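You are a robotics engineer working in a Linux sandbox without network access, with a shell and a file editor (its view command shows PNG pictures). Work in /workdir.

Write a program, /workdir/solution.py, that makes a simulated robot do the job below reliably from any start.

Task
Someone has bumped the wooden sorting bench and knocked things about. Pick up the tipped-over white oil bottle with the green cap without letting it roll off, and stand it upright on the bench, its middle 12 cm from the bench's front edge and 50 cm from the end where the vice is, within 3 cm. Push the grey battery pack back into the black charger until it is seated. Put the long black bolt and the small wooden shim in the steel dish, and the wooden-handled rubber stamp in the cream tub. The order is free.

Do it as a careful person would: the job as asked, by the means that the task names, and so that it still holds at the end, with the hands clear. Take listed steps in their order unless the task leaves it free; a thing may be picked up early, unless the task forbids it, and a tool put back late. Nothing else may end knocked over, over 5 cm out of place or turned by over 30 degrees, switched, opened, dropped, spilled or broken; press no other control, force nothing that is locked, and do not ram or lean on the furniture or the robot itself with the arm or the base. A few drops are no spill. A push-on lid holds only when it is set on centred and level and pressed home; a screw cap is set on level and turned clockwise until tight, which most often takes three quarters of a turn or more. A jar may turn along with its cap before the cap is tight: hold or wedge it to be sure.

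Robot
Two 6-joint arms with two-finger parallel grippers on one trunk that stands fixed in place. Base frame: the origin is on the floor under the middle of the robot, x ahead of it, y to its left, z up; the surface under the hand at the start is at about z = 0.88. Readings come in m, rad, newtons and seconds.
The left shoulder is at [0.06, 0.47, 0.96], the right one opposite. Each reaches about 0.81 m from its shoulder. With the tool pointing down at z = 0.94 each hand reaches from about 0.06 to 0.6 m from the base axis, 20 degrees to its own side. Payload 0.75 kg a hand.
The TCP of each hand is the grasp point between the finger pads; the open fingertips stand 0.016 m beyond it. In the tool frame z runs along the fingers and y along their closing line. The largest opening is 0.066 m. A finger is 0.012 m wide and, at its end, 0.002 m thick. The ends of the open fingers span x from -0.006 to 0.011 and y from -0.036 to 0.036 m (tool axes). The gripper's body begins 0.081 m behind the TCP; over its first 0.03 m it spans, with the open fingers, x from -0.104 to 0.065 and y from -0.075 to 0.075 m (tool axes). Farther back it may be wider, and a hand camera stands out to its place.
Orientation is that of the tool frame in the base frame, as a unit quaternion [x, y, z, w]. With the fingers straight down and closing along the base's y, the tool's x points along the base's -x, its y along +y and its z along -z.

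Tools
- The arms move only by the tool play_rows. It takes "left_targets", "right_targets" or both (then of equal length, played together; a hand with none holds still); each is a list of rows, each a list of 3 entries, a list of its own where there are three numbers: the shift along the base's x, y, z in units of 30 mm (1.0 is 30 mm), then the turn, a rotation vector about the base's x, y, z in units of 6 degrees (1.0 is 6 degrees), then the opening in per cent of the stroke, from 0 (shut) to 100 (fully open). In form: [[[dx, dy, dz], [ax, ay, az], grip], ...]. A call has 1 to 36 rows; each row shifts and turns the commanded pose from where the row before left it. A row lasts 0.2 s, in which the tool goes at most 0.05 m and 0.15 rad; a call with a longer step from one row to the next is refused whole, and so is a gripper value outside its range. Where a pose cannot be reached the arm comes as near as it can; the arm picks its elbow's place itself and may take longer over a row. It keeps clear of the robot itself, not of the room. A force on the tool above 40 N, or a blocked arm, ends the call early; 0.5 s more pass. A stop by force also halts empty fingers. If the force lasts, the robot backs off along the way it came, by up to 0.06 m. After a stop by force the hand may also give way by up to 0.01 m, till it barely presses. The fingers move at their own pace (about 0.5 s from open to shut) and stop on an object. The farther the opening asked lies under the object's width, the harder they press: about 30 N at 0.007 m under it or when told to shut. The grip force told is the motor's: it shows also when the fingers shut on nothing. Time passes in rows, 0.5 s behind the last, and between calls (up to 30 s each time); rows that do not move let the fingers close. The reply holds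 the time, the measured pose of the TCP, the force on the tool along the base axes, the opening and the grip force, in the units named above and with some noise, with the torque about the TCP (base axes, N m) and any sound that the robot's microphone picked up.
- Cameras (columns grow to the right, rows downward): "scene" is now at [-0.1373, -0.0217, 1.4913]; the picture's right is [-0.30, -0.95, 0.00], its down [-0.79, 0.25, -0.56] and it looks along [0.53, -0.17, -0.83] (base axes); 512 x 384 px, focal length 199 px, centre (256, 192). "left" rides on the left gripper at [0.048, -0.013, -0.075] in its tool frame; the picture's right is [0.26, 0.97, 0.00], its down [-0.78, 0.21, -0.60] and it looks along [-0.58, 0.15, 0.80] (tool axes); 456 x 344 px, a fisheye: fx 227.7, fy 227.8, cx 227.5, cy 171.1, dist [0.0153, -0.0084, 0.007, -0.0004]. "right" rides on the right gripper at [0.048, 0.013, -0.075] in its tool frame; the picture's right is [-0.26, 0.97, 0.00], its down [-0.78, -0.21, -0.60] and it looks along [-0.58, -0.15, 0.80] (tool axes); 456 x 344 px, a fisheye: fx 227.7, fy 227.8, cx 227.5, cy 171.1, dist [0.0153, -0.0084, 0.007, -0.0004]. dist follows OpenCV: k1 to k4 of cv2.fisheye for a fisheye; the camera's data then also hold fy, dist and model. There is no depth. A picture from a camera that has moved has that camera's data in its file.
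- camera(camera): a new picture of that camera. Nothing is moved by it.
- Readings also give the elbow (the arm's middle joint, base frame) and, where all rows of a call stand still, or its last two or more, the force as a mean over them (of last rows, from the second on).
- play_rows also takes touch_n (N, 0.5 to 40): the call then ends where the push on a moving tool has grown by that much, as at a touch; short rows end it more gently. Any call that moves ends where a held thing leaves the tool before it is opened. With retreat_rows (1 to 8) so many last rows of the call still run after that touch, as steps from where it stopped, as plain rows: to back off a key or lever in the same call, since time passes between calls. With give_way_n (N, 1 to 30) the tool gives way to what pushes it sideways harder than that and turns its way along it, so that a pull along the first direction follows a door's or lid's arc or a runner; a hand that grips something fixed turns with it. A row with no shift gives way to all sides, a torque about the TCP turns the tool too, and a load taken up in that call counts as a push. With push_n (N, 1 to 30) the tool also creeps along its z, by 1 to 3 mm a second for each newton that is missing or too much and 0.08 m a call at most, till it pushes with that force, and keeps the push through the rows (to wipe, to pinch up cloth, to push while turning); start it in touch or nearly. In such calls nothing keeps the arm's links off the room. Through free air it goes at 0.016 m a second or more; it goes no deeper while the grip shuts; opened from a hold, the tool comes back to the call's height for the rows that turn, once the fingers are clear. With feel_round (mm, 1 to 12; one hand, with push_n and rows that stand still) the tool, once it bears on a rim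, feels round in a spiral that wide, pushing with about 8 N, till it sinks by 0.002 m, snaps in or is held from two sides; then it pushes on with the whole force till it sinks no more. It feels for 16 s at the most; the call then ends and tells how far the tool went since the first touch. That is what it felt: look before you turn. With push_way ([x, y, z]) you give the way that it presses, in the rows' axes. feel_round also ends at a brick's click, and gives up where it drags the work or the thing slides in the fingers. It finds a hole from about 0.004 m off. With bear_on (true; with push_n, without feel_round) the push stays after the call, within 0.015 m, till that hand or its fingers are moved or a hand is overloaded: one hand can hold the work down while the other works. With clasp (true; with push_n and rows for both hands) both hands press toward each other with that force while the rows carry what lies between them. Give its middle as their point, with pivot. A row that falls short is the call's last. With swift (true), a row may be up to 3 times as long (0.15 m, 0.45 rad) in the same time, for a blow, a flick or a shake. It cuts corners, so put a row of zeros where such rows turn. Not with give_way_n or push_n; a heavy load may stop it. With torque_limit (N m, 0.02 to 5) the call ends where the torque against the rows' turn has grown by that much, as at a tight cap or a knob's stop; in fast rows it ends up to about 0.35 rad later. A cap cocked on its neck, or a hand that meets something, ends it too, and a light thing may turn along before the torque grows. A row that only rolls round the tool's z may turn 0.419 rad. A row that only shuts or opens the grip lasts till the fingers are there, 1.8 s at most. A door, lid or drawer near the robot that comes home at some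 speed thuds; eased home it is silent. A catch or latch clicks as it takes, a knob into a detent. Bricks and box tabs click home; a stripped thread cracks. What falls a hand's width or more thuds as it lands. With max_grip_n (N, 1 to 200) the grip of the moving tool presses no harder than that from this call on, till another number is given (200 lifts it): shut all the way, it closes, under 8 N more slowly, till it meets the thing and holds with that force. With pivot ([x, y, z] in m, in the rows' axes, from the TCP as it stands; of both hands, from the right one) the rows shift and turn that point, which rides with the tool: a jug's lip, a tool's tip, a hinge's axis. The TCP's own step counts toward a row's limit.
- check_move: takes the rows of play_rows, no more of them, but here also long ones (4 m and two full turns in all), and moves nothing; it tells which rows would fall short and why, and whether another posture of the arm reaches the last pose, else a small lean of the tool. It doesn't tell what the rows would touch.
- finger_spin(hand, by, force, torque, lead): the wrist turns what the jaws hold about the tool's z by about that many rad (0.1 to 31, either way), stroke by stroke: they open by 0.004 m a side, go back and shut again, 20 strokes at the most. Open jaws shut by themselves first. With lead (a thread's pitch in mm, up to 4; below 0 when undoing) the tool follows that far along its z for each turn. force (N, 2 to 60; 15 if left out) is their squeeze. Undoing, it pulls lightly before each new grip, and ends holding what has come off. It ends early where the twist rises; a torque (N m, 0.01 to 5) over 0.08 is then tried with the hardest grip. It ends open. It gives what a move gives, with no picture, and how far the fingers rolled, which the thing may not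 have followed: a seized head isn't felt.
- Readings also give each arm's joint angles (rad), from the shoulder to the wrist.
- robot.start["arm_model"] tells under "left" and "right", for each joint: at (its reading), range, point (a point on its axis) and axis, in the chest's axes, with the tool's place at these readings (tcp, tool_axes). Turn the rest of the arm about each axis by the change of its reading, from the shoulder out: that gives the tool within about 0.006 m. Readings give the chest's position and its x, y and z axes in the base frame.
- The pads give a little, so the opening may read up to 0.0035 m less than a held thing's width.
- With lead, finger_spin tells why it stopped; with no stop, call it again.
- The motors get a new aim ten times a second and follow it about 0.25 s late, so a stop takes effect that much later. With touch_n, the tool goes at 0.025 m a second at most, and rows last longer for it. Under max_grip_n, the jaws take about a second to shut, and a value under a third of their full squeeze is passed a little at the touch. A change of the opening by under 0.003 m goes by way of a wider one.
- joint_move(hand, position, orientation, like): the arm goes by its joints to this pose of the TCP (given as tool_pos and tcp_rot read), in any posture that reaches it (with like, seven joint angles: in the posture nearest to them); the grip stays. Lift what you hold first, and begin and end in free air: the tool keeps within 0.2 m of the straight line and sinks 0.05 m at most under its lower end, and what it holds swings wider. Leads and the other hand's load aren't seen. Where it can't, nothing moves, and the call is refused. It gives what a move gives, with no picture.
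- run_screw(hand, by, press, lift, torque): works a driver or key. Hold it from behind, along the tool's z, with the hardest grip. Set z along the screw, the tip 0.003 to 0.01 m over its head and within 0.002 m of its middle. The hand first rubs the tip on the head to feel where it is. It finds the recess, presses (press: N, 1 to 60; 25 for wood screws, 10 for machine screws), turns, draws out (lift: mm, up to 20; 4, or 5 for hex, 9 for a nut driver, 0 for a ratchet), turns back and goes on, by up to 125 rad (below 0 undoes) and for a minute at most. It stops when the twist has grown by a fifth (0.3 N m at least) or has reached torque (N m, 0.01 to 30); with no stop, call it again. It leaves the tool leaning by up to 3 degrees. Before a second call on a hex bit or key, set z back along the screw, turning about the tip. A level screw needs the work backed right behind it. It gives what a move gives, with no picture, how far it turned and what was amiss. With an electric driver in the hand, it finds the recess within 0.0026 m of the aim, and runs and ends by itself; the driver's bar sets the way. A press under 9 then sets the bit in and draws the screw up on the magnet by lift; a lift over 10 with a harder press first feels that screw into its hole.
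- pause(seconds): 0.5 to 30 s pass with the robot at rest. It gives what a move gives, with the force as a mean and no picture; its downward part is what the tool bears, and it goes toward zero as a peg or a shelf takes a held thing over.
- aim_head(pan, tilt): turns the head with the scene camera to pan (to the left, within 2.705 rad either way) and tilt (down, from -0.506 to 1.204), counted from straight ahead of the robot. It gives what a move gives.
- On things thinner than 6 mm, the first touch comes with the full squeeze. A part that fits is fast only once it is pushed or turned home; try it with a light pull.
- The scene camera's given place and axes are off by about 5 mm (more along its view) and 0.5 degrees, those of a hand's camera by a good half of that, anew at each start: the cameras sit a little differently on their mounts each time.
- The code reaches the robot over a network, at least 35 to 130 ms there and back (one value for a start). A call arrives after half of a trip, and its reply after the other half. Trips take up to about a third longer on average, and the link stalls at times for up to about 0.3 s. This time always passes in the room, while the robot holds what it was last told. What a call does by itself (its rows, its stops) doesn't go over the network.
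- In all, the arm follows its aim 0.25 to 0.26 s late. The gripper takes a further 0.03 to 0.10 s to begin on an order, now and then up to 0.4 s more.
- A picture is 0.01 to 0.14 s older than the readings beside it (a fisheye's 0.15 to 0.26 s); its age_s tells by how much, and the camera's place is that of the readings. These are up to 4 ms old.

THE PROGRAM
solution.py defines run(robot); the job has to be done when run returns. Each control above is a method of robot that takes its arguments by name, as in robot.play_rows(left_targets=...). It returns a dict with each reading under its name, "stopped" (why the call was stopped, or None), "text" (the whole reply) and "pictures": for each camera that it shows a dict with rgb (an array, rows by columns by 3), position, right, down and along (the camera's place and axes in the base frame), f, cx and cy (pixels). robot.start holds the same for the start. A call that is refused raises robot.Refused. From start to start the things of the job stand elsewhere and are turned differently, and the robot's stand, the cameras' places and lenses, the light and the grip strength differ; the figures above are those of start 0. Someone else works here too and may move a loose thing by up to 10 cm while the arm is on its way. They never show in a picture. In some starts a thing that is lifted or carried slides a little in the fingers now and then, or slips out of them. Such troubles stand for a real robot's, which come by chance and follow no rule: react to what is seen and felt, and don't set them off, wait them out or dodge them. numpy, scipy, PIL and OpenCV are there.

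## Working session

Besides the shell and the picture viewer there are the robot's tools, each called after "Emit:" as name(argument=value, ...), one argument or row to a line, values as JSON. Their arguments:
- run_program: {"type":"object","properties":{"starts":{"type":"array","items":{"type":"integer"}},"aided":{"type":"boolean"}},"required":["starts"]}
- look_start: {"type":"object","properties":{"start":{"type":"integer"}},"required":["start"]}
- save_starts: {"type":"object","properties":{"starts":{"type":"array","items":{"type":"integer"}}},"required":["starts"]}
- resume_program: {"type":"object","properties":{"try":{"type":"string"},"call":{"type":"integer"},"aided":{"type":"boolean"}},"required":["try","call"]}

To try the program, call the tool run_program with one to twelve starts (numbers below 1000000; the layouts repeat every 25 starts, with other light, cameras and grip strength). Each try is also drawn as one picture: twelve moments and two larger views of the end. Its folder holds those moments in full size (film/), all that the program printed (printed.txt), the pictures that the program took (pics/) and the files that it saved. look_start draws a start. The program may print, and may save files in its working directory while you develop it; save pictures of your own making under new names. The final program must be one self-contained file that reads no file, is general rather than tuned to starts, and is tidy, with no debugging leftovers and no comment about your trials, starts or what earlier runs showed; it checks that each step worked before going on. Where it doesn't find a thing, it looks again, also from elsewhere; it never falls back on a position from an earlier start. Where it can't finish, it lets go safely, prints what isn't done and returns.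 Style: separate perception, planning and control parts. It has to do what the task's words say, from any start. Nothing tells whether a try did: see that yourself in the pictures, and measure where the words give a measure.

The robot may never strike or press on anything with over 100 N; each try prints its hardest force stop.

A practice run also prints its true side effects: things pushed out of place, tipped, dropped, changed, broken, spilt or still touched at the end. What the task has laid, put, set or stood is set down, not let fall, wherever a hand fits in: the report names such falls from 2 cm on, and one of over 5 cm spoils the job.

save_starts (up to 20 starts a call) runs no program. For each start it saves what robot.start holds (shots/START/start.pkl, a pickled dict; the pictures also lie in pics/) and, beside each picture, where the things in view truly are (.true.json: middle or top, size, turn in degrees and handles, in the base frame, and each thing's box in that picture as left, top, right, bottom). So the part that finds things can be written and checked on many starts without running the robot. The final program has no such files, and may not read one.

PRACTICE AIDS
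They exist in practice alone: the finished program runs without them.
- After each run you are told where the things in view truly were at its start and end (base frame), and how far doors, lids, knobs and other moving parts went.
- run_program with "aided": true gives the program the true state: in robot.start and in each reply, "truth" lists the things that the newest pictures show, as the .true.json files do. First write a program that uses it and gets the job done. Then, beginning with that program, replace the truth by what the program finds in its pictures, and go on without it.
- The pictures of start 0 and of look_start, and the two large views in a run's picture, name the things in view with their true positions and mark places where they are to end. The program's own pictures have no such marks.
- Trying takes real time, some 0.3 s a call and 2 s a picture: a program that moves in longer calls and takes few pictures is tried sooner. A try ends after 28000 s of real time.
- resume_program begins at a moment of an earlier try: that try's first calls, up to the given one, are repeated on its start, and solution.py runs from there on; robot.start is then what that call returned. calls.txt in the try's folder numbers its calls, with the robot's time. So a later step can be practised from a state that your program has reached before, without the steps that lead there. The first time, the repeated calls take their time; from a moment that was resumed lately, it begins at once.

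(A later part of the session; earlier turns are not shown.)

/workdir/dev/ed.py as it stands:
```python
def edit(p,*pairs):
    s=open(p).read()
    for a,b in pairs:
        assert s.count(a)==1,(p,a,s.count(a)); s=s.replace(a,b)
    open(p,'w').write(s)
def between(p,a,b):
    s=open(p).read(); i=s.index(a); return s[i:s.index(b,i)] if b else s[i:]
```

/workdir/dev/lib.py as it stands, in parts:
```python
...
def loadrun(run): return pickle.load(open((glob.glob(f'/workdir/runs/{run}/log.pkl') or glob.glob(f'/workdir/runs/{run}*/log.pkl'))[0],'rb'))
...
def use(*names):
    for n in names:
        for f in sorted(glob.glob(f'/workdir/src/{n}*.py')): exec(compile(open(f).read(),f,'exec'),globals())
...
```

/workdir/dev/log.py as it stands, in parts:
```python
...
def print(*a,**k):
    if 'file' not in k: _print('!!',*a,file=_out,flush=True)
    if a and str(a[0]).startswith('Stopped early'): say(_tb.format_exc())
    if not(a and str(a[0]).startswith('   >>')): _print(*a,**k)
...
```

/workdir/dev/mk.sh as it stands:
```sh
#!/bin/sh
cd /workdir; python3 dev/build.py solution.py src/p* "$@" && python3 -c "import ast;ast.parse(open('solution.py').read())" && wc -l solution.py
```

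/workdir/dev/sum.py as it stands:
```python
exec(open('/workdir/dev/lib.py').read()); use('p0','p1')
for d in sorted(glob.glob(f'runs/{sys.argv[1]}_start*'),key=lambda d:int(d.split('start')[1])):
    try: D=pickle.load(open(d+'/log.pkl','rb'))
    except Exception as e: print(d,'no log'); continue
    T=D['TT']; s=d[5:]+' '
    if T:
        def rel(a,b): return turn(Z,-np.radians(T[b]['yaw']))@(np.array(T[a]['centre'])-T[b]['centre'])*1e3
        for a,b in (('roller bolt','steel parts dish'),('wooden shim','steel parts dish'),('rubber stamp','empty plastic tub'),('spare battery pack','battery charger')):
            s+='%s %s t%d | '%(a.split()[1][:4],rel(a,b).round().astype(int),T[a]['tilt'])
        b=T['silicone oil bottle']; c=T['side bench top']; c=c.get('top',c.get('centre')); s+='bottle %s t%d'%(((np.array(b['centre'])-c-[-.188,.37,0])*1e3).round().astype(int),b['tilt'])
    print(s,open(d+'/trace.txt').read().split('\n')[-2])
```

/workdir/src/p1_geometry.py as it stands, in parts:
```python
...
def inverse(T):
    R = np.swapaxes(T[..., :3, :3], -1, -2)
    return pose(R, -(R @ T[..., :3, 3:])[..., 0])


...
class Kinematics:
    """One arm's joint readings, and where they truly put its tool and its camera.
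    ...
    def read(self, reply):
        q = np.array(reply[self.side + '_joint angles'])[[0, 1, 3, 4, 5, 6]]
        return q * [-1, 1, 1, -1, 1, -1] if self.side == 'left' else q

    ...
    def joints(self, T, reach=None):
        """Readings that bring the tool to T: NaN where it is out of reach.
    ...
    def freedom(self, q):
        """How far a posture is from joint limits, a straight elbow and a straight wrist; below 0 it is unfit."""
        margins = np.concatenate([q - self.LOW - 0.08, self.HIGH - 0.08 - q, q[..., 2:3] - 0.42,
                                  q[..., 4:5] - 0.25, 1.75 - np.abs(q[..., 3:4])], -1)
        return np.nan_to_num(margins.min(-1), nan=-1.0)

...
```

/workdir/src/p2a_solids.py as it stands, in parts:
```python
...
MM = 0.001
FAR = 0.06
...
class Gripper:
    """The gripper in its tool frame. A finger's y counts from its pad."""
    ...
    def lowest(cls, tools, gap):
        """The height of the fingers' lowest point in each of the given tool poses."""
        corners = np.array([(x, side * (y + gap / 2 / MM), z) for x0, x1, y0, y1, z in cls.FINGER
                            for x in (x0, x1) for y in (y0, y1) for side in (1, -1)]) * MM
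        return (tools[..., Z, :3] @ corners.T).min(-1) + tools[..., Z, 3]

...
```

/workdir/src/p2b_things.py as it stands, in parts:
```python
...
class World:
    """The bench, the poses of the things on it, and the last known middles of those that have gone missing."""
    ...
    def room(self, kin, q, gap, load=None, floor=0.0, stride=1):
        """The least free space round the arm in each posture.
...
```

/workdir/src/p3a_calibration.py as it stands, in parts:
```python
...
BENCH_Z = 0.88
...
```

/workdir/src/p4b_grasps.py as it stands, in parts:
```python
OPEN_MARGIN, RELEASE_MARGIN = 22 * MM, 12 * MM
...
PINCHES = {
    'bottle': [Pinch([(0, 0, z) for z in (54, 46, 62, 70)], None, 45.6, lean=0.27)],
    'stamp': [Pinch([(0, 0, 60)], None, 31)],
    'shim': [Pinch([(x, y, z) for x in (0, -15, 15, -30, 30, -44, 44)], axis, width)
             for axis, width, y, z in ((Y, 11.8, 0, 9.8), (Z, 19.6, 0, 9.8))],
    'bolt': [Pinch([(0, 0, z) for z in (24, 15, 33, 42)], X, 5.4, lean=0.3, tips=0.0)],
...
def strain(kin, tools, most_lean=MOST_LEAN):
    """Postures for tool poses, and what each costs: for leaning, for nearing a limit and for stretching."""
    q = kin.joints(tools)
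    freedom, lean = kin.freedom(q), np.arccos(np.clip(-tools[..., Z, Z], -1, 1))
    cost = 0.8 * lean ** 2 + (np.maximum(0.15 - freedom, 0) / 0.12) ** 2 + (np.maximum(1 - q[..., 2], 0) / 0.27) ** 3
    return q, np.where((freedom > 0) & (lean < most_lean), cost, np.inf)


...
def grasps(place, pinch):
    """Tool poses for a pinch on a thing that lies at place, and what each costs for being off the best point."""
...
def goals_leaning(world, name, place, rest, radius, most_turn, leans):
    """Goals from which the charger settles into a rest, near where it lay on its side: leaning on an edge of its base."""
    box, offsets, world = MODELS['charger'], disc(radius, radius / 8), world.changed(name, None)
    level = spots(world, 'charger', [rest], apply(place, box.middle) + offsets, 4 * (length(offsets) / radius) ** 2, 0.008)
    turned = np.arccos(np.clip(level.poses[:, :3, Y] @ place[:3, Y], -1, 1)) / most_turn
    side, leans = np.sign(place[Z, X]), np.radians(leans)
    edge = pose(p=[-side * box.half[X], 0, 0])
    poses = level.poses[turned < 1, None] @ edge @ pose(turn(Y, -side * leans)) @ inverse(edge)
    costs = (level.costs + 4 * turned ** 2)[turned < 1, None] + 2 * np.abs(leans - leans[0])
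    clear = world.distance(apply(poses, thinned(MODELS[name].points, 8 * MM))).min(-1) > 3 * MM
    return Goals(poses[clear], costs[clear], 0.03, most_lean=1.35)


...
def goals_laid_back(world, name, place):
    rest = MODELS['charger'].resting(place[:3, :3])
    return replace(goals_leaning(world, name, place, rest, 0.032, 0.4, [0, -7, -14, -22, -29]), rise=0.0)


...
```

```bash
cd /workdir; ls shots/4 shots/10 shots/4/pics; ls runs/016_start10 runs/016_start10/film; grep -v "look #\|held \|travel" runs/016_start10/trace.txt | tail -60 | cut -c1-180
```

```text
shots/10:
pics
start.pkl

shots/4:
pics
start.pkl

shots/4/pics:
000_left.json
000_left.png
000_left.true.json
000_right.json
000_right.png
000_right.true.json
000_scene.json
000_scene.png
000_scene.true.json
runs/016_start10:
calls.txt
film
film.png
log.pkl
pics
printed.txt
solution.py
trace.txt

runs/016_start10/film:
00_0s.png
01_22s.png
02_39s.png
03_65s.png
04_91s.png
05_154s.png
06_198s.png
07_241s.png
08_301s.png
09_379s.png
10_451s.png
11_557s.png
[99 t=262] release right
[101 t=267] inspect shim right
   confirm shim 11.8 mm score 0.58
[106 t=276] plan
   plan stamp right  cost 2.1 tilt 55 55 q2 1.54 0.84 open 53
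[106 t=276] inspect tub right
   confirm tub 1.4 mm score 0.60
[110 t=284] inspect stamp right
   confirm stamp 1.4 mm score 0.69
[114 t=293] plan
   plan stamp right  cost 2.1 tilt 55 55 q2 1.35 0.84 open 53
[114 t=293] pick right
[124 t=312] carry tub right
[133 t=333] release right
[135 t=337] inspect stamp right
   confirm stamp 3.1 mm score 0.75
[140 t=344] plan
   plan bottle right  cost 1.0 tilt 45 45 q2 2.10 1.91 open 66
[140 t=344] inspect bottle right
   confirm bottle 0.4 mm score 0.81
[144 t=354] plan
   plan bottle right  cost 1.0 tilt 45 46 q2 2.10 1.91 open 66
[144 t=354] pick right
[152 t=368] carry right
[158 t=383] release right
[160 t=387] inspect bottle right
   confirm bottle 1.1 mm score 0.72
[165 t=395] plan
   plan charger right  cost 3.1 tilt 40 63 q2 0.99 0.89 open 66
[165 t=395] inspect charger right
   confirm charger 1.3 mm score 0.73
[169 t=404] plan
   plan charger right  cost 3.1 tilt 40 63 q2 0.99 0.94 open 66
[169 t=404] pick right
[179 t=423] carry right
[186 t=437] release right
   search 4 False {'charger': ([0.691, -0.285, 0.913], 0.75)}
[198 t=465] inspect charger right
   confirm charger 2.0 mm score 0.74
[202 t=473] plan
   plan battery right  cost 1.3 tilt 45 37 q2 1.51 0.93 open 66
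[202 t=473] inspect charger right
   confirm charger 1.7 mm score 0.79
[208 t=486] inspect battery right
   confirm battery 0.6 mm score 0.86
[212 t=496] plan
   plan battery right  cost 1.3 tilt 45 36 q2 1.51 0.94 open 66
[212 t=496] pick right
[220 t=511] seat charger right
[220 t=511] carry charger right
!!    >> probe [0. 0.] [-0.9  0.9 18.9] [-1.   0.  13.5]
   <231 play_rows> None | ['heard: snap']
[232 t=534] release right
[234 t=538] inspect battery right
   confirm battery 2.9 mm score 0.68
[239 t=550] plan
   plan loaded charger NONE
[239 t=550] free_hands
!! Not done: the charger laid back as it was found.
calls 240 pics 86 real 1140 t 557.4
```

View /workdir/runs/016_start10/film.png

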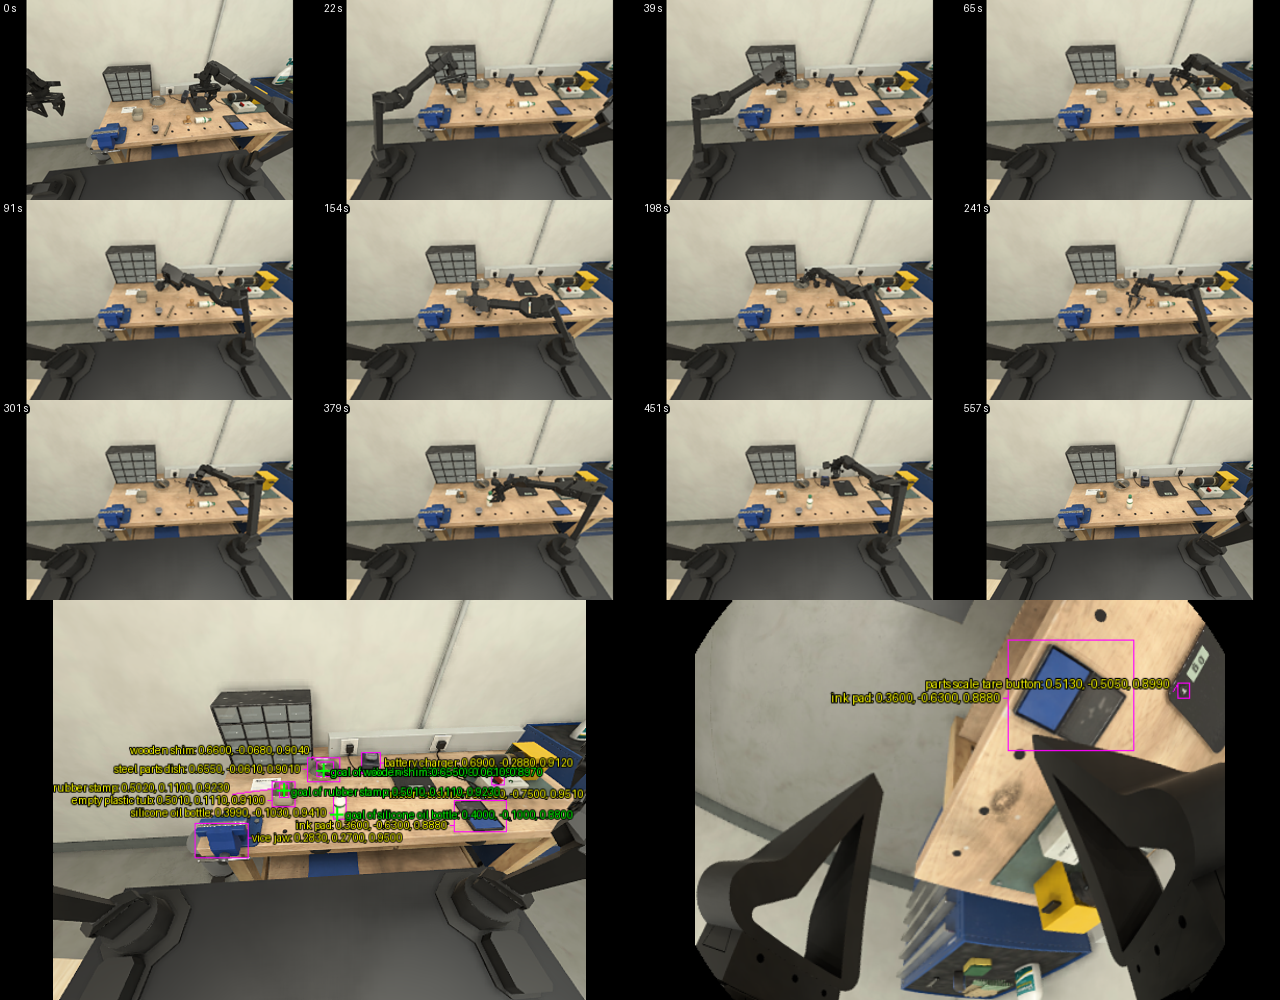

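```bash
cd /workdir; cat > dev/t_lay.py <<'EOF'
exec(open('/workdir/dev/lib.py').read()); use('p0','p1','p2','p3','p4')
for run in sys.argv[1:]:
    D=loadrun(run); K={h:Kinematics(h,D['start']) for h in ('right','left')}
    for l in D['log']:
        if l['kind']=='pic': K[l['side']].error=l['error']
    P=[l for l in D['log'] if l['kind']=='pic' and 'charger' in l.get('poses',{})]
    W=World(D['bench']); W.poses=dict(D['poses']); T1=P[-1]["poses"]["charger"]; T0=[l['poses']['charger'] for l in P if abs(l['poses']['charger'][2,2])<.3][-1]
    print(run); print(T0); print(T1); print('bench',D['bench'][:3,3],'shoulder',K['right'].shoulder)
    for n in('battery','loaded charger','charger'): W.poses.pop(n,0)
    n='loaded charger'; W.poses[n]=T1; G=goals_laid_back(W,n,T0); kin=K['right']
    for pinch in PINCHES[n]:
        tools,costs=grasps(T1,pinch); q,eff=strain(kin,tools); k=np.isfinite(eff); print('grasps',len(tools),k.sum())
        if not k.any(): continue
        holds=inverse(tools[k])@T1
        tl=G.poses@inverse(holds)[...,None,:,:]
        qq=kin.joints(tl); fr=kin.freedom(qq); lean=np.degrees(np.arccos(-tl[...,2,2])); low=Gripper.lowest(tl,pinch.width*MM+RELEASE_MARGIN)-BENCH_Z
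        for i in range(k.sum()):
            ok=fr[i]>0
            print('  lean0 %.0f'%np.degrees(np.arccos(-tools[k][i,2,2])),'q',q[k][i],'reach',ok.sum(),'leans',(lean[i][ok].min().round(),lean[i][ok].max().round()) if ok.any() else '', 'low',(low[i][ok].max()*1e3).round() if ok.any() else '', 'best fr %.2f'%np.nanmax(fr[i]), 'room0 %.0f'%(1e3*W.room(kin,q[k][i],0.066,floor=-FAR)[0]))
EOF
python3 dev/t_lay.py 016_start10; cat src/p1_geometry.py | sed -n 90,205p
```

```text
016_start10
[[-0.03 -0.87 -0.49  0.7 ]
 [-0.    0.49 -0.87 -0.31]
 [ 1.   -0.02 -0.02  0.92]
 [ 0.    0.    0.    1.  ]]
[[ 0.22 -0.96  0.14  0.69]
 [ 0.97  0.22 -0.03 -0.28]
 [-0.    0.15  0.99  0.89]
 [ 0.    0.    0.    1.  ]]
bench [0.27 0.4  0.88] shoulder [ 0.06 -0.47  0.96]
grasps 0 0
grasps 0 0
grasps 0 0
grasps 0 0
grasps 0 0
grasps 0 0
grasps 46 13
  lean0 55 q [ 0.45  0.61  1.27 -0.95  0.68  1.28] reach 0 leans  low  best fr -0.04 room0 7
  lean0 50 q [ 0.43  0.63  1.19 -0.77  0.74  1.1 ] reach 0 leans  low  best fr -0.08 room0 7
  lean0 45 q [ 0.42  0.66  1.1  -0.61  0.83  0.95] reach 0 leans  low  best fr -0.14 room0 6
  lean0 40 q [ 0.4   0.7   0.99 -0.48  0.93  0.82] reach 0 leans  low  best fr -0.21 room0 6
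  lean0 35 q [ 0.39  0.75  0.86 -0.38  1.06  0.73] reach 0 leans  low  best fr -0.30 room0 6
  lean0 30 q [ 0.37  0.83  0.69 -0.29  1.21  0.65] reach 0 leans  low  best fr -0.06 room0 5
  lean0 25 q [ 0.36  0.9   0.53 -0.23  1.36 -2.55] reach 45 leans (np.float64(68.0), np.float64(68.0)) low 25.0 best fr 0.11 room0 6
  lean0 30 q [ 0.38  0.8   0.75 -0.3   1.18 -2.48] reach 0 leans  low  best fr -0.09 room0 7
  lean0 35 q [ 0.39  0.73  0.91 -0.38  1.04 -2.4 ] reach 0 leans  low  best fr -0.28 room0 7
  lean0 40 q [ 0.41  0.68  1.03 -0.49  0.92 -2.3 ] reach 0 leans  low  best fr -0.19 room0 7
  lean0 45 q [ 0.42  0.65  1.13 -0.62  0.81 -2.17] reach 0 leans  low  best fr -0.13 room0 8
  lean0 50 q [ 0.44  0.62  1.22 -0.79  0.73 -2.02] reach 0 leans  low  best fr -0.07 room0 8
  lean0 55 q [ 0.45  0.61  1.29 -0.98  0.67 -1.83] reach 0 leans  low  best fr -0.03 room0 8
    HIGH = np.array([3.05, 1.22, 3.10, 3.05, 2.19, 3.05])
    UPPER_ARM, FOREARM, HAND = np.array([0.06, 0, 0.3]), 0.3, 0.2
    ERROR_SPREAD = np.array([0.04, 0.02, 0.02, 0.06, 0.03, 0.06] + [0.003] * 3 + [0.005] * 3
                            + [0.003] * 3 + [0.005] * 3)

    def __init__(self, side, start):
        self.side = side
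        self.sign = 1 if side == 'left' else -1
        self.shoulder = np.array([0.06, 0.47 * self.sign, 0.96])
        self.error = np.zeros(18)
        self.mount = inverse(self.nominal(self.read(start))) @ given_pose(start['pictures'][side])

    def read(self, reply):
        q = np.array(reply[self.side + '_joint angles'])[[0, 1, 3, 4, 5, 6]]
        return q * [-1, 1, 1, -1, 1, -1] if self.side == 'left' else q

    def links(self, q):
        """Elbow, wrist and tool pose, counted from the shoulder."""
        R = turn(Z, q[..., 0]) @ turn(Y, q[..., 1])
        elbow = R @ self.UPPER_ARM
        R = R @ turn(Y, q[..., 2])
        wrist = elbow + self.FOREARM * R[..., Z]
        R = R @ turn(Z, q[..., 3]) @ turn(Y, q[..., 4]) @ turn(Z, q[..., 5])
        return elbow, wrist, pose(R, wrist + self.HAND * R[..., Z])

    def spine(self, q):
        """Centres and radii of spheres that hold the upper arm and the forearm."""
        q = q + self.error[:6]
        elbow, wrist, _ = self.links(q)
        knee = (turn(Z, q[..., 0]) @ turn(Y, q[..., 1]))[..., Z] * self.UPPER_ARM[Z]
        centres = np.concatenate([np.linspace(0.3 * knee, knee, 10, axis=-2), np.linspace(elbow, wrist, 13, axis=-2)], -2)
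        return centres + self.shoulder, np.r_[[0.022] * 9, 0.03, [0.032] * 13]

    def base(self, error):
        return nudged(pose(p=self.shoulder), error[12:])

    def nominal(self, q):
        """The tool's pose as the robot itself reckons it."""
        return shifted(self.links(q)[2], self.shoulder)

    def tool(self, q, error=None):
        error = self.error if error is None else error
        return self.base(error) @ self.links(q + error[:6])[2]

    def lens(self, error=None):
        """The camera's pose in the tool frame."""
        return nudged(self.mount, (self.error if error is None else error)[6:12])

    def camera(self, q, error=None):
        return self.tool(q, error) @ self.lens(error)

    def joints(self, T, reach=None):
        """Readings that bring the tool to T: NaN where it is out of reach.

        With reach, a wrist that would lie farther than that from the shoulder is drawn in instead.
        """
        T = inverse(self.base(self.error)) @ T
        R = T[..., :3, :3]
        wrist = T[..., :3, 3] - self.HAND * R[..., Z]
        out, up = np.hypot(wrist[..., X], wrist[..., Y]), wrist[..., Z]
        if reach is not None:
            out = np.minimum(out, np.sqrt(np.maximum(reach ** 2 - up ** 2, 0)))
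        a, b, crank = length(self.UPPER_ARM), self.FOREARM, np.arctan2(*self.UPPER_ARM[[X, Z]])
        cosine = (out ** 2 + up ** 2 - a * a - b * b) / (2 * a * b)
        bend = np.arccos(np.clip(cosine, -1, 1))
        waist = np.arctan2(wrist[..., Y], wrist[..., X])
        shoulder = np.arctan2(out, up) - np.arctan2(b * np.sin(bend), a + b * np.cos(bend)) - crank
        M = np.swapaxes(turn(Z, waist) @ turn(Y, shoulder + bend + crank), -1, -2) @ R
        q = np.stack([waist, shoulder, bend + crank, np.arctan2(M[..., 1, 2], M[..., 0, 2]),
                      np.arccos(np.clip(M[..., 2, 2], -1, 1)), np.arctan2(M[..., 2, 1], -M[..., 2, 0])], -1)
        return np.where((np.abs(cosine) <= 1)[..., None], q - self.error[:6], np.nan)

    def freedom(self, q):
        """How far a posture is from joint limits, a straight elbow and a straight wrist; below 0 it is unfit."""
        margins = np.concatenate([q - self.LOW - 0.08, self.HIGH - 0.08 - q, q[..., 2:3] - 0.42,
                                  q[..., 4:5] - 0.25, 1.75 - np.abs(q[..., 3:4])], -1)
        return np.nan_to_num(margins.min(-1), nan=-1.0)

    def bearing(self, point):
        return np.arctan2(point[..., Y] - self.shoulder[Y], point[..., X] - self.shoulder[X])


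def given_pose(picture):
    """The camera pose that comes with a picture."""
    u, _, vt = np.linalg.svd(np.array([picture['right'], picture['down'], picture['along']], float).T)
    return pose(u @ vt, picture['position'])


class Camera:
    """A pinhole or fisheye lens at a pose."""

    def __init__(self, picture, place):
        self.pose = place
        self.focal = np.array([picture['f'], picture.get('fy', picture['f'])], float)
        self.centre = np.array([picture['cx'], picture['cy']], float)
        self.fisheye = picture.get('dist')
        self.size = np.array(picture['rgb'].shape[1::-1])

    @property
    def position(self):
        return self.pose[:3, 3]

    def pixels(self, local):
        """Pixels of points given in the camera's own axes."""
        if self.fisheye is None:
            return local[..., :2] / np.maximum(local[..., 2:], 1e-6) * self.focal + self.centre
        off = np.hypot(local[..., 0], local[..., 1]) + 1e-12
        angle = np.arctan2(off, local[..., 2])
        stretch = 1 + angle ** 2 * np.polyval(self.fisheye[::-1], np.minimum(angle, 1.5) ** 2)
        return local[..., :2] * (angle * stretch / off)[..., None] * self.focal + self.centre

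    def local(self, points):
        return (points - self.position) @ self.pose[:3, :3]

    def project(self, points):
        return self.pixels(self.local(points))
```

```bash
cd /workdir; sed -n 80,91p src/p1_geometry.py; python3 - <<'EOF'
import re
s=open('dev/t_lay.py').read()
s=s.replace("'best fr %.2f'%np.nanmax(fr[i]),","'best fr %.2f'%np.nanmax(fr[i]),qq[i][np.nanargmax(fr[i])],lean[i][np.nanargmax(fr[i])].round(),")
open('dev/t_lay.py','w').write(s)
EOF
python3 dev/t_lay.py 016_start10 016_start4 | grep -v "grasps 0"; sed -n 150,226p src/p2a_solids.py
```

```text
class Kinematics:
    """One arm's joint readings, and where they truly put its tool and its camera.

    error holds what calibration finds: six joint offsets, then a nudge of the camera on its mount,
    then a nudge of the shoulder.
    """

    LOW = np.array([-3.05, -1.81, 0.20, -3.05, -1.83, -3.05])
    HIGH = np.array([3.05, 1.22, 3.10, 3.05, 2.19, 3.05])
    UPPER_ARM, FOREARM, HAND = np.array([0.06, 0, 0.3]), 0.3, 0.2
016_start10
[[-0.03 -0.87 -0.49  0.7 ]
 [-0.    0.49 -0.87 -0.31]
 [ 1.   -0.02 -0.02  0.92]
 [ 0.    0.    0.    1.  ]]
[[ 0.22 -0.96  0.14  0.69]
 [ 0.97  0.22 -0.03 -0.28]
 [-0.    0.15  0.99  0.89]
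 [ 0.    0.    0.    1.  ]]
bench [0.27 0.4  0.88] shoulder [ 0.06 -0.47  0.96]
grasps 46 13
  lean0 55 q [ 0.45  0.61  1.27 -0.95  0.68  1.28] reach 0 leans  low  best fr -0.04 [ 0.52  0.67  1.5  -1.79  0.91 -2.99] 79.0 room0 7
  lean0 50 q [ 0.43  0.63  1.19 -0.77  0.74  1.1 ] reach 0 leans  low  best fr -0.08 [ 0.46  0.66  1.48 -1.83  0.77 -2.99] 77.0 room0 7
  lean0 45 q [ 0.42  0.66  1.1  -0.61  0.83  0.95] reach 0 leans  low  best fr -0.14 [ 0.43  0.63  1.53 -1.89  0.67 -2.95] 75.0 room0 6
  lean0 40 q [ 0.4   0.7   0.99 -0.48  0.93  0.82] reach 0 leans  low  best fr -0.21 [ 0.4   0.59  1.56 -1.96  0.56 -2.9 ] 73.0 room0 6
  lean0 35 q [ 0.39  0.75  0.86 -0.38  1.06  0.73] reach 0 leans  low  best fr -0.30 [ 0.37  0.57  1.59 -2.05  0.45 -2.84] 71.0 room0 6
  lean0 30 q [ 0.37  0.83  0.69 -0.29  1.21  0.65] reach 0 leans  low  best fr -0.06 [ 0.03  0.59  1.52  1.81  0.52 -0.81] 69.0 room0 5
  lean0 25 q [ 0.36  0.9   0.53 -0.23  1.36 -2.55] reach 45 leans (np.float64(68.0), np.float64(68.0)) low 25.0 best fr 0.11 [0.01 0.61 1.48 1.64 0.6  2.48] 68.0 room0 6
  lean0 30 q [ 0.38  0.8   0.75 -0.3   1.18 -2.48] reach 0 leans  low  best fr -0.09 [0.04 0.58 1.54 1.84 0.52 2.31] 69.0 room0 7
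  lean0 35 q [ 0.39  0.73  0.91 -0.38  1.04 -2.4 ] reach 0 leans  low  best fr -0.28 [ 0.38  0.57  1.58 -2.03  0.45  0.3 ] 71.0 room0 7
  lean0 40 q [ 0.41  0.68  1.03 -0.49  0.92 -2.3 ] reach 0 leans  low  best fr -0.19 [ 0.41  0.6   1.55 -1.94  0.56  0.23] 73.0 room0 7
  lean0 45 q [ 0.42  0.65  1.13 -0.62  0.81 -2.17] reach 0 leans  low  best fr -0.13 [ 0.44  0.64  1.51 -1.88  0.67  0.18] 75.0 room0 8
  lean0 50 q [ 0.44  0.62  1.22 -0.79  0.73 -2.02] reach 0 leans  low  best fr -0.07 [ 0.47  0.68  1.47 -1.82  0.78  0.14] 77.0 room0 8
  lean0 55 q [ 0.45  0.61  1.29 -0.98  0.67 -1.83] reach 0 leans  low  best fr -0.03 [ 0.5   0.72  1.41 -1.78  0.88  0.11] 79.0 room0 8
016_start4
[[-0.01 -0.89 -0.46  0.68]
 [-0.01  0.46 -0.89 -0.38]
 [ 1.   -0.   -0.01  0.92]
 [ 0.    0.    0.    1.  ]]
[[-0.13 -0.99  0.07  0.66]
 [ 0.89 -0.15 -0.43 -0.36]
 [ 0.43  0.    0.9   0.9 ]
 [ 0.    0.    0.    1.  ]]
bench [0.23 0.35 0.88] shoulder [ 0.06 -0.47  0.96]
grasps 46 19
  lean0 59 q [ 0.01  0.4   1.69  1.42  0.37 -1.1 ] reach 0 leans  low  best fr -0.41 [ 0.35  0.44  1.87 -2.16  0.67 -2.68] 74.0 room0 6
  lean0 55 q [-0.    0.41  1.62  1.12  0.45 -0.81] reach 0 leans  low  best fr -0.53 [ 0.31  0.41  1.89 -2.28  0.56 -2.6 ] 72.0 room0 6
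  lean0 50 q [-0.01  0.43  1.54  0.92  0.56 -0.61] reach 0 leans  low  best fr -0.29 [-0.06  0.45  1.79  2.04  0.59 -1.11] 70.0 room0 6
  lean0 46 q [-0.02  0.47  1.45  0.79  0.68 -0.48] reach 0 leans  low  best fr -0.09 [-0.09  0.47  1.73  1.84  0.65 -0.93] 69.0 room0 5
  lean0 42 q [-0.02  0.5   1.35  0.69  0.81 -0.39] reach 38 leans (np.float64(67.0), np.float64(67.0)) low 27.0 best fr 0.09 [-0.12  0.5   1.66  1.66  0.72 -0.78] 67.0 room0 5
  lean0 39 q [-0.03  0.55  1.24  0.62  0.94 -0.32] reach 76 leans (np.float64(66.0), np.float64(72.0)) low 28.0 best fr 0.23 [-0.14  0.53  1.59  1.52  0.81 -0.66] 66.0 room0 5
  lean0 35 q [-0.03  0.61  1.11  0.57  1.09 -0.26] reach 138 leans (np.float64(64.0), np.float64(78.0)) low 30.0 best fr 0.34 [-0.16  0.57  1.5   1.41  0.9  -0.56] 64.0 room0 5
  lean0 32 q [-0.03  0.68  0.97  0.54  1.24 -0.21] reach 156 leans (np.float64(63.0), np.float64(84.0)) low 30.0 best fr 0.43 [-0.17  0.61  1.41  1.32  1.   -0.47] 63.0 room0 6
  lean0 29 q [-0.03  0.77  0.79  0.51  1.4  -0.17] reach 181 leans (np.float64(63.0), np.float64(84.0)) low 30.0 best fr 0.49 [-0.18  0.65  1.34  1.26  1.1  -0.41] 63.0 room0 6
  lean0 27 q [-0.02  0.9   0.54  0.49  1.59 -0.11] reach 216 leans (np.float64(62.0), np.float64(90.0)) low 31.0 best fr 0.51 [-0.19  0.63  1.37  1.22  1.19 -0.41] 62.0 room0 6
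  lean0 29 q [-0.03  0.74  0.85  0.51  1.37  2.96] reach 178 leans (np.float64(63.0), np.float64(84.0)) low 31.0 best fr 0.35 [-0.22  0.68  1.39  1.4   1.16  2.62] 69.0 room0 6
  lean0 32 q [-0.03  0.66  1.02  0.54  1.21  2.91] reach 145 leans (np.float64(63.0), np.float64(84.0)) low 30.0 best fr 0.38 [-0.17  0.53  1.57  1.37  0.98  2.59] 63.0 room0 6
  lean0 35 q [-0.03  0.59  1.15  0.58  1.07  2.87] reach 127 leans (np.float64(64.0), np.float64(78.0)) low 28.0 best fr 0.32 [-0.15  0.56  1.53  1.43  0.9   2.57] 64.0 room0 6
  lean0 39 q [-0.02  0.54  1.27  0.63  0.93  2.81] reach 76 leans (np.float64(66.0), np.float64(72.0)) low 27.0 best fr 0.21 [-0.13  0.52  1.61  1.54  0.8   2.47] 66.0 room0 6
  lean0 42 q [-0.02  0.49  1.38  0.7   0.79  2.74] reach 33 leans (np.float64(67.0), np.float64(67.0)) low 25.0 best fr 0.07 [-0.11  0.49  1.69  1.68  0.72  2.34] 67.0 room0 7
  lean0 46 q [-0.02  0.45  1.48  0.8   0.67  2.64] reach 0 leans  low  best fr -0.11 [-0.08  0.47  1.75  1.86  0.65  2.19] 69.0 room0 7
  lean0 50 q [-0.01  0.43  1.56  0.94  0.55  2.5 ] reach 0 leans  low  best fr -0.32 [-0.05  0.45  1.8   2.07  0.59  2.  ] 70.0 room0 7
  lean0 55 q [0.   0.41 1.64 1.16 0.44 2.3 ] reach 0 leans  low  best fr -0.51 [ 0.32  0.42  1.88 -2.26  0.57  0.53] 72.0 room0 8
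  lean0 59 q [0.01 0.39 1.71 1.47 0.37 1.99] reach 0 leans  low  best fr -0.40 [ 0.36  0.45  1.86 -2.15  0.67  0.45] 74.0 room0 8
        ahead = np.roll(v, -1, 1)
        centres = (v[:-1] + v[1:] + ahead[:-1] + ahead[1:]) / 4
        areas = np.cross(ahead[1:] - v[:-1], v[1:] - ahead[:-1]) / 2
        kinds = np.broadcast_to(materials[:, None, None], centres.shape[:2] + (1,))
        face = np.concatenate([centres, unit(areas), length(areas)[..., None], kinds], -1)

        def edges(a, b, f, g):
            middle = (a + b) / 2
            return np.concatenate([middle, b - a, f[..., 3:6], g[..., 3:6], f[..., :3] - middle, g[..., :3] - middle,
                                   f[..., 7:], g[..., 7:]], -1).reshape(-1, 20)

        return face.reshape(-1, 8), np.vstack([edges(v[1:-1], ahead[1:-1], face[:-1], face[1:]),
                                               edges(v[:-1], v[1:], np.roll(face, 1, 1), face)])


def thinned(points, spacing):
    """The outermost point in each cell of a grid."""
    points = points[np.argsort(-length(points - points.mean(0)))]
    return points[np.unique(np.round(points / spacing).astype(int), axis=0, return_index=True)[1]]


def box_points(a, b, spacing):
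    """Points on the faces of the body between two rectangles, each (x from, x to, y from, y to, z) in mm."""
    a, b = np.array(a) * MM, np.array(b) * MM
    points = []
    for x0, x1, y0, y1, z in np.linspace(a, b, int(abs(b[4] - a[4]) / spacing) + 2):
        x, y = grid(np.linspace(x0, x1, int((x1 - x0) / spacing) + 2), np.linspace(y0, y1, int((y1 - y0) / spacing) + 2))
        on_face = np.isin(x, [x0, x1]) | np.isin(y, [y0, y1]) | (z in (a[4], b[4]))
        points.append(np.c_[x, y, np.full(len(x), z)][on_face])
    return np.vstack(points)


class Gripper:
    """The gripper in its tool frame. A finger's y counts from its pad."""

    FINGER = [(-1, 9, 0, 2.5, 16), (-8, 12.5, 0.5, 9, 0), (-21, 20, 4, 23, -30), (-29, 30, 6, 27, -48),
              (-23, 23, 6.5, 28, -60), (-23, 23, 6.5, 28, -73)]
    BODY = [((-24, 24, -76, 76, -73), (-24, 24, -76, 76, -98)), ((-42, 20, -22, 22, -87), (-42, 20, -22, 22, -133)),
            ((-106, -90, -27, 27, -97), (-116, -42, -27, 27, -120)), ((-116, -42, -27, 27, -120), (-80, -42, -27, 27, -135)),
            ((-25, 25, -28, 28, -133), (-25, 25, -28, 28, -225))]
    CAMERA = ((24, 65, 0, 28, -71), (24, 65, 0, 28, -93))
    PAD = np.array([3, 0, 6]) * MM
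    SIGHT = unit(PAD - np.array([48, 0, -75]) * MM)
    BODY_MARGIN = 5 * MM

    sections = [box_points(a, b, 5 * MM if a[4] > -20 else 9 * MM) for a, b in zip(FINGER, FINGER[1:])]
    body = np.vstack([box_points(a, b, 14 * MM) for a, b in BODY])

    @classmethod
    def fingers(cls, gap):
        """The convex sections of both fingers."""
        return [(section + [0, gap / 2, 0]) * [1, side, 1] for section in cls.sections for side in (1, -1)]

    @classmethod
    def lowest(cls, tools, gap):
        """The height of the fingers' lowest point in each of the given tool poses."""
        corners = np.array([(x, side * (y + gap / 2 / MM), z) for x0, x1, y0, y1, z in cls.FINGER
                            for x in (x0, x1) for y in (y0, y1) for side in (1, -1)]) * MM
        return (tools[..., Z, :3] @ corners.T).min(-1) + tools[..., Z, 3]

    @classmethod
    def points(cls, kin, gap):
        """Points on the whole gripper, and the extra room that each should keep."""
        fingers = np.vstack(cls.fingers(gap))
        body = np.vstack([cls.body, box_points(*cls.CAMERA, 10 * MM) * [1, -kin.sign, 1]])
        return np.vstack([fingers, body]), np.r_[np.zeros(len(fingers)), np.full(len(body), cls.BODY_MARGIN)]


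def clear_pixels(camera, lens, gap, load=None):
    """The pixels of a hand camera that show the room: inside the lens's circle, beside the fingers and their load."""
    mask = np.zeros(camera.size[::-1], np.uint8)
    cv2.circle(mask, tuple(camera.centre.astype(int)), 246, 1, -1)
    mask[[0, -1]] = mask[:, [0, -1]] = 0
    for section in Gripper.fingers(gap) + ([] if load is None else [load]):
        pixels = camera.pixels(apply(inverse(lens), section))
        cv2.fillConvexPoly(mask, cv2.convexHull(np.round(pixels).astype(np.int32)), 0)
    return cv2.erode(mask, np.ones((7, 7)))
```

```bash
cd /workdir; python3 - <<'EOF'
exec(open('dev/ed.py').read())
edit('src/p1_geometry.py',("1.75 - np.abs(q[..., 3:4])","2.0 - np.abs(q[..., 3:4])"))
edit('src/p4b_grasps.py',("0.03, most_lean=1.35)","0.03, most_lean=1.42)"))
EOF
python3 dev/t_right.py 016_start10 016_start4 015_start10 015_start4 2>&1 | tail -20; dev/mk.sh dev/log.py
```

```text
016_start10 0.9891544771264418
    charger 324 right cost 4.4 tilt 55 67 q2 1.22 0.92 low 1 room 9 18 t 0.0 off [ -14.17    7.18  -12.98 -785.98  340.52  226.63] pinch [30.12 20.61 23.6 ]
    loaded charger 823 right cost 12.3 tilt 50 77 q2 1.22 1.51 low 2 room 8 1 t 0.1 off [  34.37   25.92   -2.78 -406.14  304.45 -266.2 ] pinch [ 0.   26.68 64.78]
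016_start4 0.9026926711159824
    charger 113 right cost 3.7 tilt 45 65 q2 1.30 0.91 low 1 room 9 14 t 0.0 off [ -12.72    9.26  -16.46 -886.78  344.44  195.27] pinch [31.14  6.36 23.6 ]
    loaded charger 340 right cost 9.1 tilt 32 63 q2 0.97 1.68 low 1 room 6 6 t 0.1 off [   0.73   32.97   -4.61 -450.23  231.24   -1.22] pinch [-0.   19.26 70.87]
015_start10 0.9256079586083455
    charger 333 right cost 4.5 tilt 55 67 q2 1.20 0.94 low 1 room 9 18 t 0.0 off [ -14.27    7.23  -13.27 -783.32  328.18  236.7 ] pinch [30.03 20.63 23.6 ]
    loaded charger 819 right cost 7.2 tilt 27 63 q2 0.75 1.49 low 1 room 6 7 t 0.2 off [  17.46   28.59   -4.24 -440.03  250.09   -3.4 ] pinch [ 0.   24.48 69.19]
015_start4 0.8890363446646259
    charger 102 right cost 4.5 tilt 45 65 q2 1.36 0.96 low 1 room 9 15 t 0.1 off [ -12.8    16.8   -13.46 -875.05  352.52  193.66] pinch [31.21 20.34 23.6 ]
    loaded charger 303 right cost 9.0 tilt 31 62 q2 0.93 1.61 low 1 room 6 8 t 0.1 off [   0.82   32.88   -1.5  -449.38  232.8    -6.74] pinch [ 0.   18.69 70.78]
2451 solution.py
```

Emit:
run_program(
  starts=[4,10],
  aided=true,
)

```text
start 4: the program ran to its end; ended at 701 s after 319 calls; force stops 0; side effects: none; picture: runs/018_start4/film.png
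truly, at the start (base frame, m): battery charger middle [0.67, -0.393, 0.92], turned 67.0 degrees; roller bolt middle [0.382, -0.055, 0.884], turned -90.0 degrees; steel parts dish middle [0.535, -0.092, 0.901], turned -20.0 degrees; wooden shim middle [0.316, -0.174, 0.89], turned -115.0 degrees; silicone oil bottle middle [0.344, -0.437, 0.902], turned 2.0 degrees; side bench top top [0.538, -0.52, 0.88], turned -90.0 degrees; rubber stamp middle [0.35, -0.319, 0.919], turned -90.0 degrees; empty plastic tub middle [0.321, 0.048, 0.91], turned 152.0 degrees; lid middle [0.344, -0.494, 0.902], turned 2.0 degrees; vice jaw middle [0.233, 0.22, 0.95], slid to -0.0 (shut 0.0, open 0.08); spare battery pack middle [0.29, -0.07, 0.907], turned -90.0 degrees; vice screw bar middle [0.158, 0.22, 0.926], turned to -0.0 degrees (shut 0.0, open 200.0); parts scale middle [0.549, -0.502, 0.889], turned -91.0 degrees; battery charger cord middle [0.659, -0.282, 0.916]
truly, at the end (base frame, m): battery charger middle [0.653, -0.368, 0.92], turned 88.0 degrees; steel parts dish middle [0.535, -0.092, 0.901], turned -20.0 degrees; wooden shim middle [0.531, -0.086, 0.909], turned -151.0 degrees; silicone oil bottle middle [0.351, -0.151, 0.941], turned -30.0 degrees; side bench top top [0.538, -0.52, 0.88], turned -90.0 degrees; rubber stamp middle [0.322, 0.047, 0.923], turned 17.0 degrees; empty plastic tub middle [0.321, 0.048, 0.91], turned 152.0 degrees; ink pad middle [0.31, -0.68, 0.888], turned -90.0 degrees; motor test switch middle [0.43, -0.8, 0.951], turned to 0.0 degrees (shut 0.0, open 60.0); parts scale tare button middle [0.462, -0.555, 0.899], slid to -0.0 (shut 0.0, open 0.002)
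truly, parts that move: vice jaw slides from 0 (shut) to 80 (open) mm: -0 at the start, -0 to -0 on the way, -0 at the end; vice screw bar turns from 0 (shut) to 200 (open) degrees: -0 at the start, -0 to -0 on the way, -0 at the end; motor test switch turns from 0 (shut) to 60 (open) degrees: 0 at the start, 0 to 0 on the way, 0 at the end; second left small parts cabinet drawer slides from 0 (shut) to 125 (open) mm: 0 at the start, 0 to 0 on the way, 0 at the end; second second small parts cabinet drawer slides from 0 (shut) to 125 (open) mm: 0 at the start, 0 to 0 on the way, 0 at the end; top left small parts cabinet drawer slides from 0 (shut) to 125 (open) mm: 0 at the start, 0 to 0 on the way, 0 at the end; top second small parts cabinet drawer slides from 0 (shut) to 125 (open) mm: 0 at the start, 0 to 0 on the way, 0 at the end; third left small parts cabinet drawer slides from 0 (shut) to 125 (open) mm: 0 at the start, 0 to 0 on the way, 0 at the end

start 10: the program ran to its end; ended at 908 s after 439 calls; force stops 0; side effects: none; picture: runs/018_start10/film.png
truly, at the start (base frame, m): battery charger middle [0.688, -0.333, 0.92], turned 63.0 degrees; roller bolt middle [0.432, -0.005, 0.884], turned -90.0 degrees; steel parts dish middle [0.655, -0.061, 0.901], turned -48.0 degrees; wooden shim middle [0.352, -0.108, 0.89], turned -28.0 degrees; silicone oil bottle middle [0.394, -0.387, 0.902], turned 2.0 degrees; side bench top top [0.588, -0.47, 0.88], turned -90.0 degrees; rubber stamp middle [0.4, -0.27, 0.919], turned -90.0 degrees; empty plastic tub middle [0.501, 0.111, 0.91], turned 87.0 degrees; vice jaw middle [0.283, 0.27, 0.95], slid to -0.0 (shut 0.0, open 0.08); lid middle [0.394, -0.444, 0.902], turned 2.0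 degrees; vice screw bar middle [0.208, 0.27, 0.926], turned to -0.0 degrees (shut 0.0, open 200.0); spare battery pack middle [0.34, -0.02, 0.907], turned -90.0 degrees; parts scale middle [0.599, -0.451, 0.889], turned -90.0 degrees; ink pad middle [0.36, -0.63, 0.888], turned -90.0 degrees
truly, at the end (base frame, m): battery charger middle [0.691, -0.316, 0.92], turned 60.0 degrees; roller bolt middle [0.664, -0.05, 0.898], turned -38.0 degrees; steel parts dish middle [0.655, -0.061, 0.901], turned -48.0 degrees; wooden shim middle [0.661, -0.073, 0.903], turned -151.0 degrees; silicone oil bottle middle [0.402, -0.103, 0.941], turned 104.0 degrees; side bench top top [0.588, -0.47, 0.88], turned -90.0 degrees; rubber stamp middle [0.501, 0.111, 0.923], turned -179.0 degrees; empty plastic tub middle [0.501, 0.111, 0.91], turned 87.0 degrees; ink pad middle [0.36, -0.63, 0.888], turned -90.0 degrees; motor test switch middle [0.48, -0.75, 0.951], turned to 0.0 degrees (shut 0.0, open 60.0); parts scale tare button middle [0.513, -0.505, 0.899], slid to -0.0 (shut 0.0, open 0.002); vice jaw middle [0.283, 0.27, 0.95], slid to -0.0 (shut 0.0, open 0.08)
truly, parts that move: vice jaw slides from 0 (shut) to 80 (open) mm: -0 at the start, -0 to -0 on the way, -0 at the end; vice screw bar turns from 0 (shut) to 200 (open) degrees: -0 at the start, -0 to -0 on the way, -0 at the end; motor test switch turns from 0 (shut) to 60 (open) degrees: 0 at the start, 0 to 0 on the way, 0 at the end; second left small parts cabinet drawer slides from 0 (shut) to 125 (open) mm: 0 at the start, 0 to 0 on the way, 0 at the end; top left small parts cabinet drawer slides from 0 (shut) to 125 (open) mm: 0 at the start, 0 to 0 on the way, 0 at the end; second second small parts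 cabinet drawer slides from 0 (shut) to 125 (open) mm: 0 at the start, 0 to 0 on the way, 0 at the end; top second small parts cabinet drawer slides from 0 (shut) to 125 (open) mm: 0 at the start, 0 to 0 on the way, 0 at the end; top right small parts cabinet drawer slides from 0 (shut) to 125 (open) mm: 0 at the start, 0 to 0 on the way, 0 at the end
Starting the step afresh: the shim is not where it was.
Starting the step afresh: the charger is not where it was.
```

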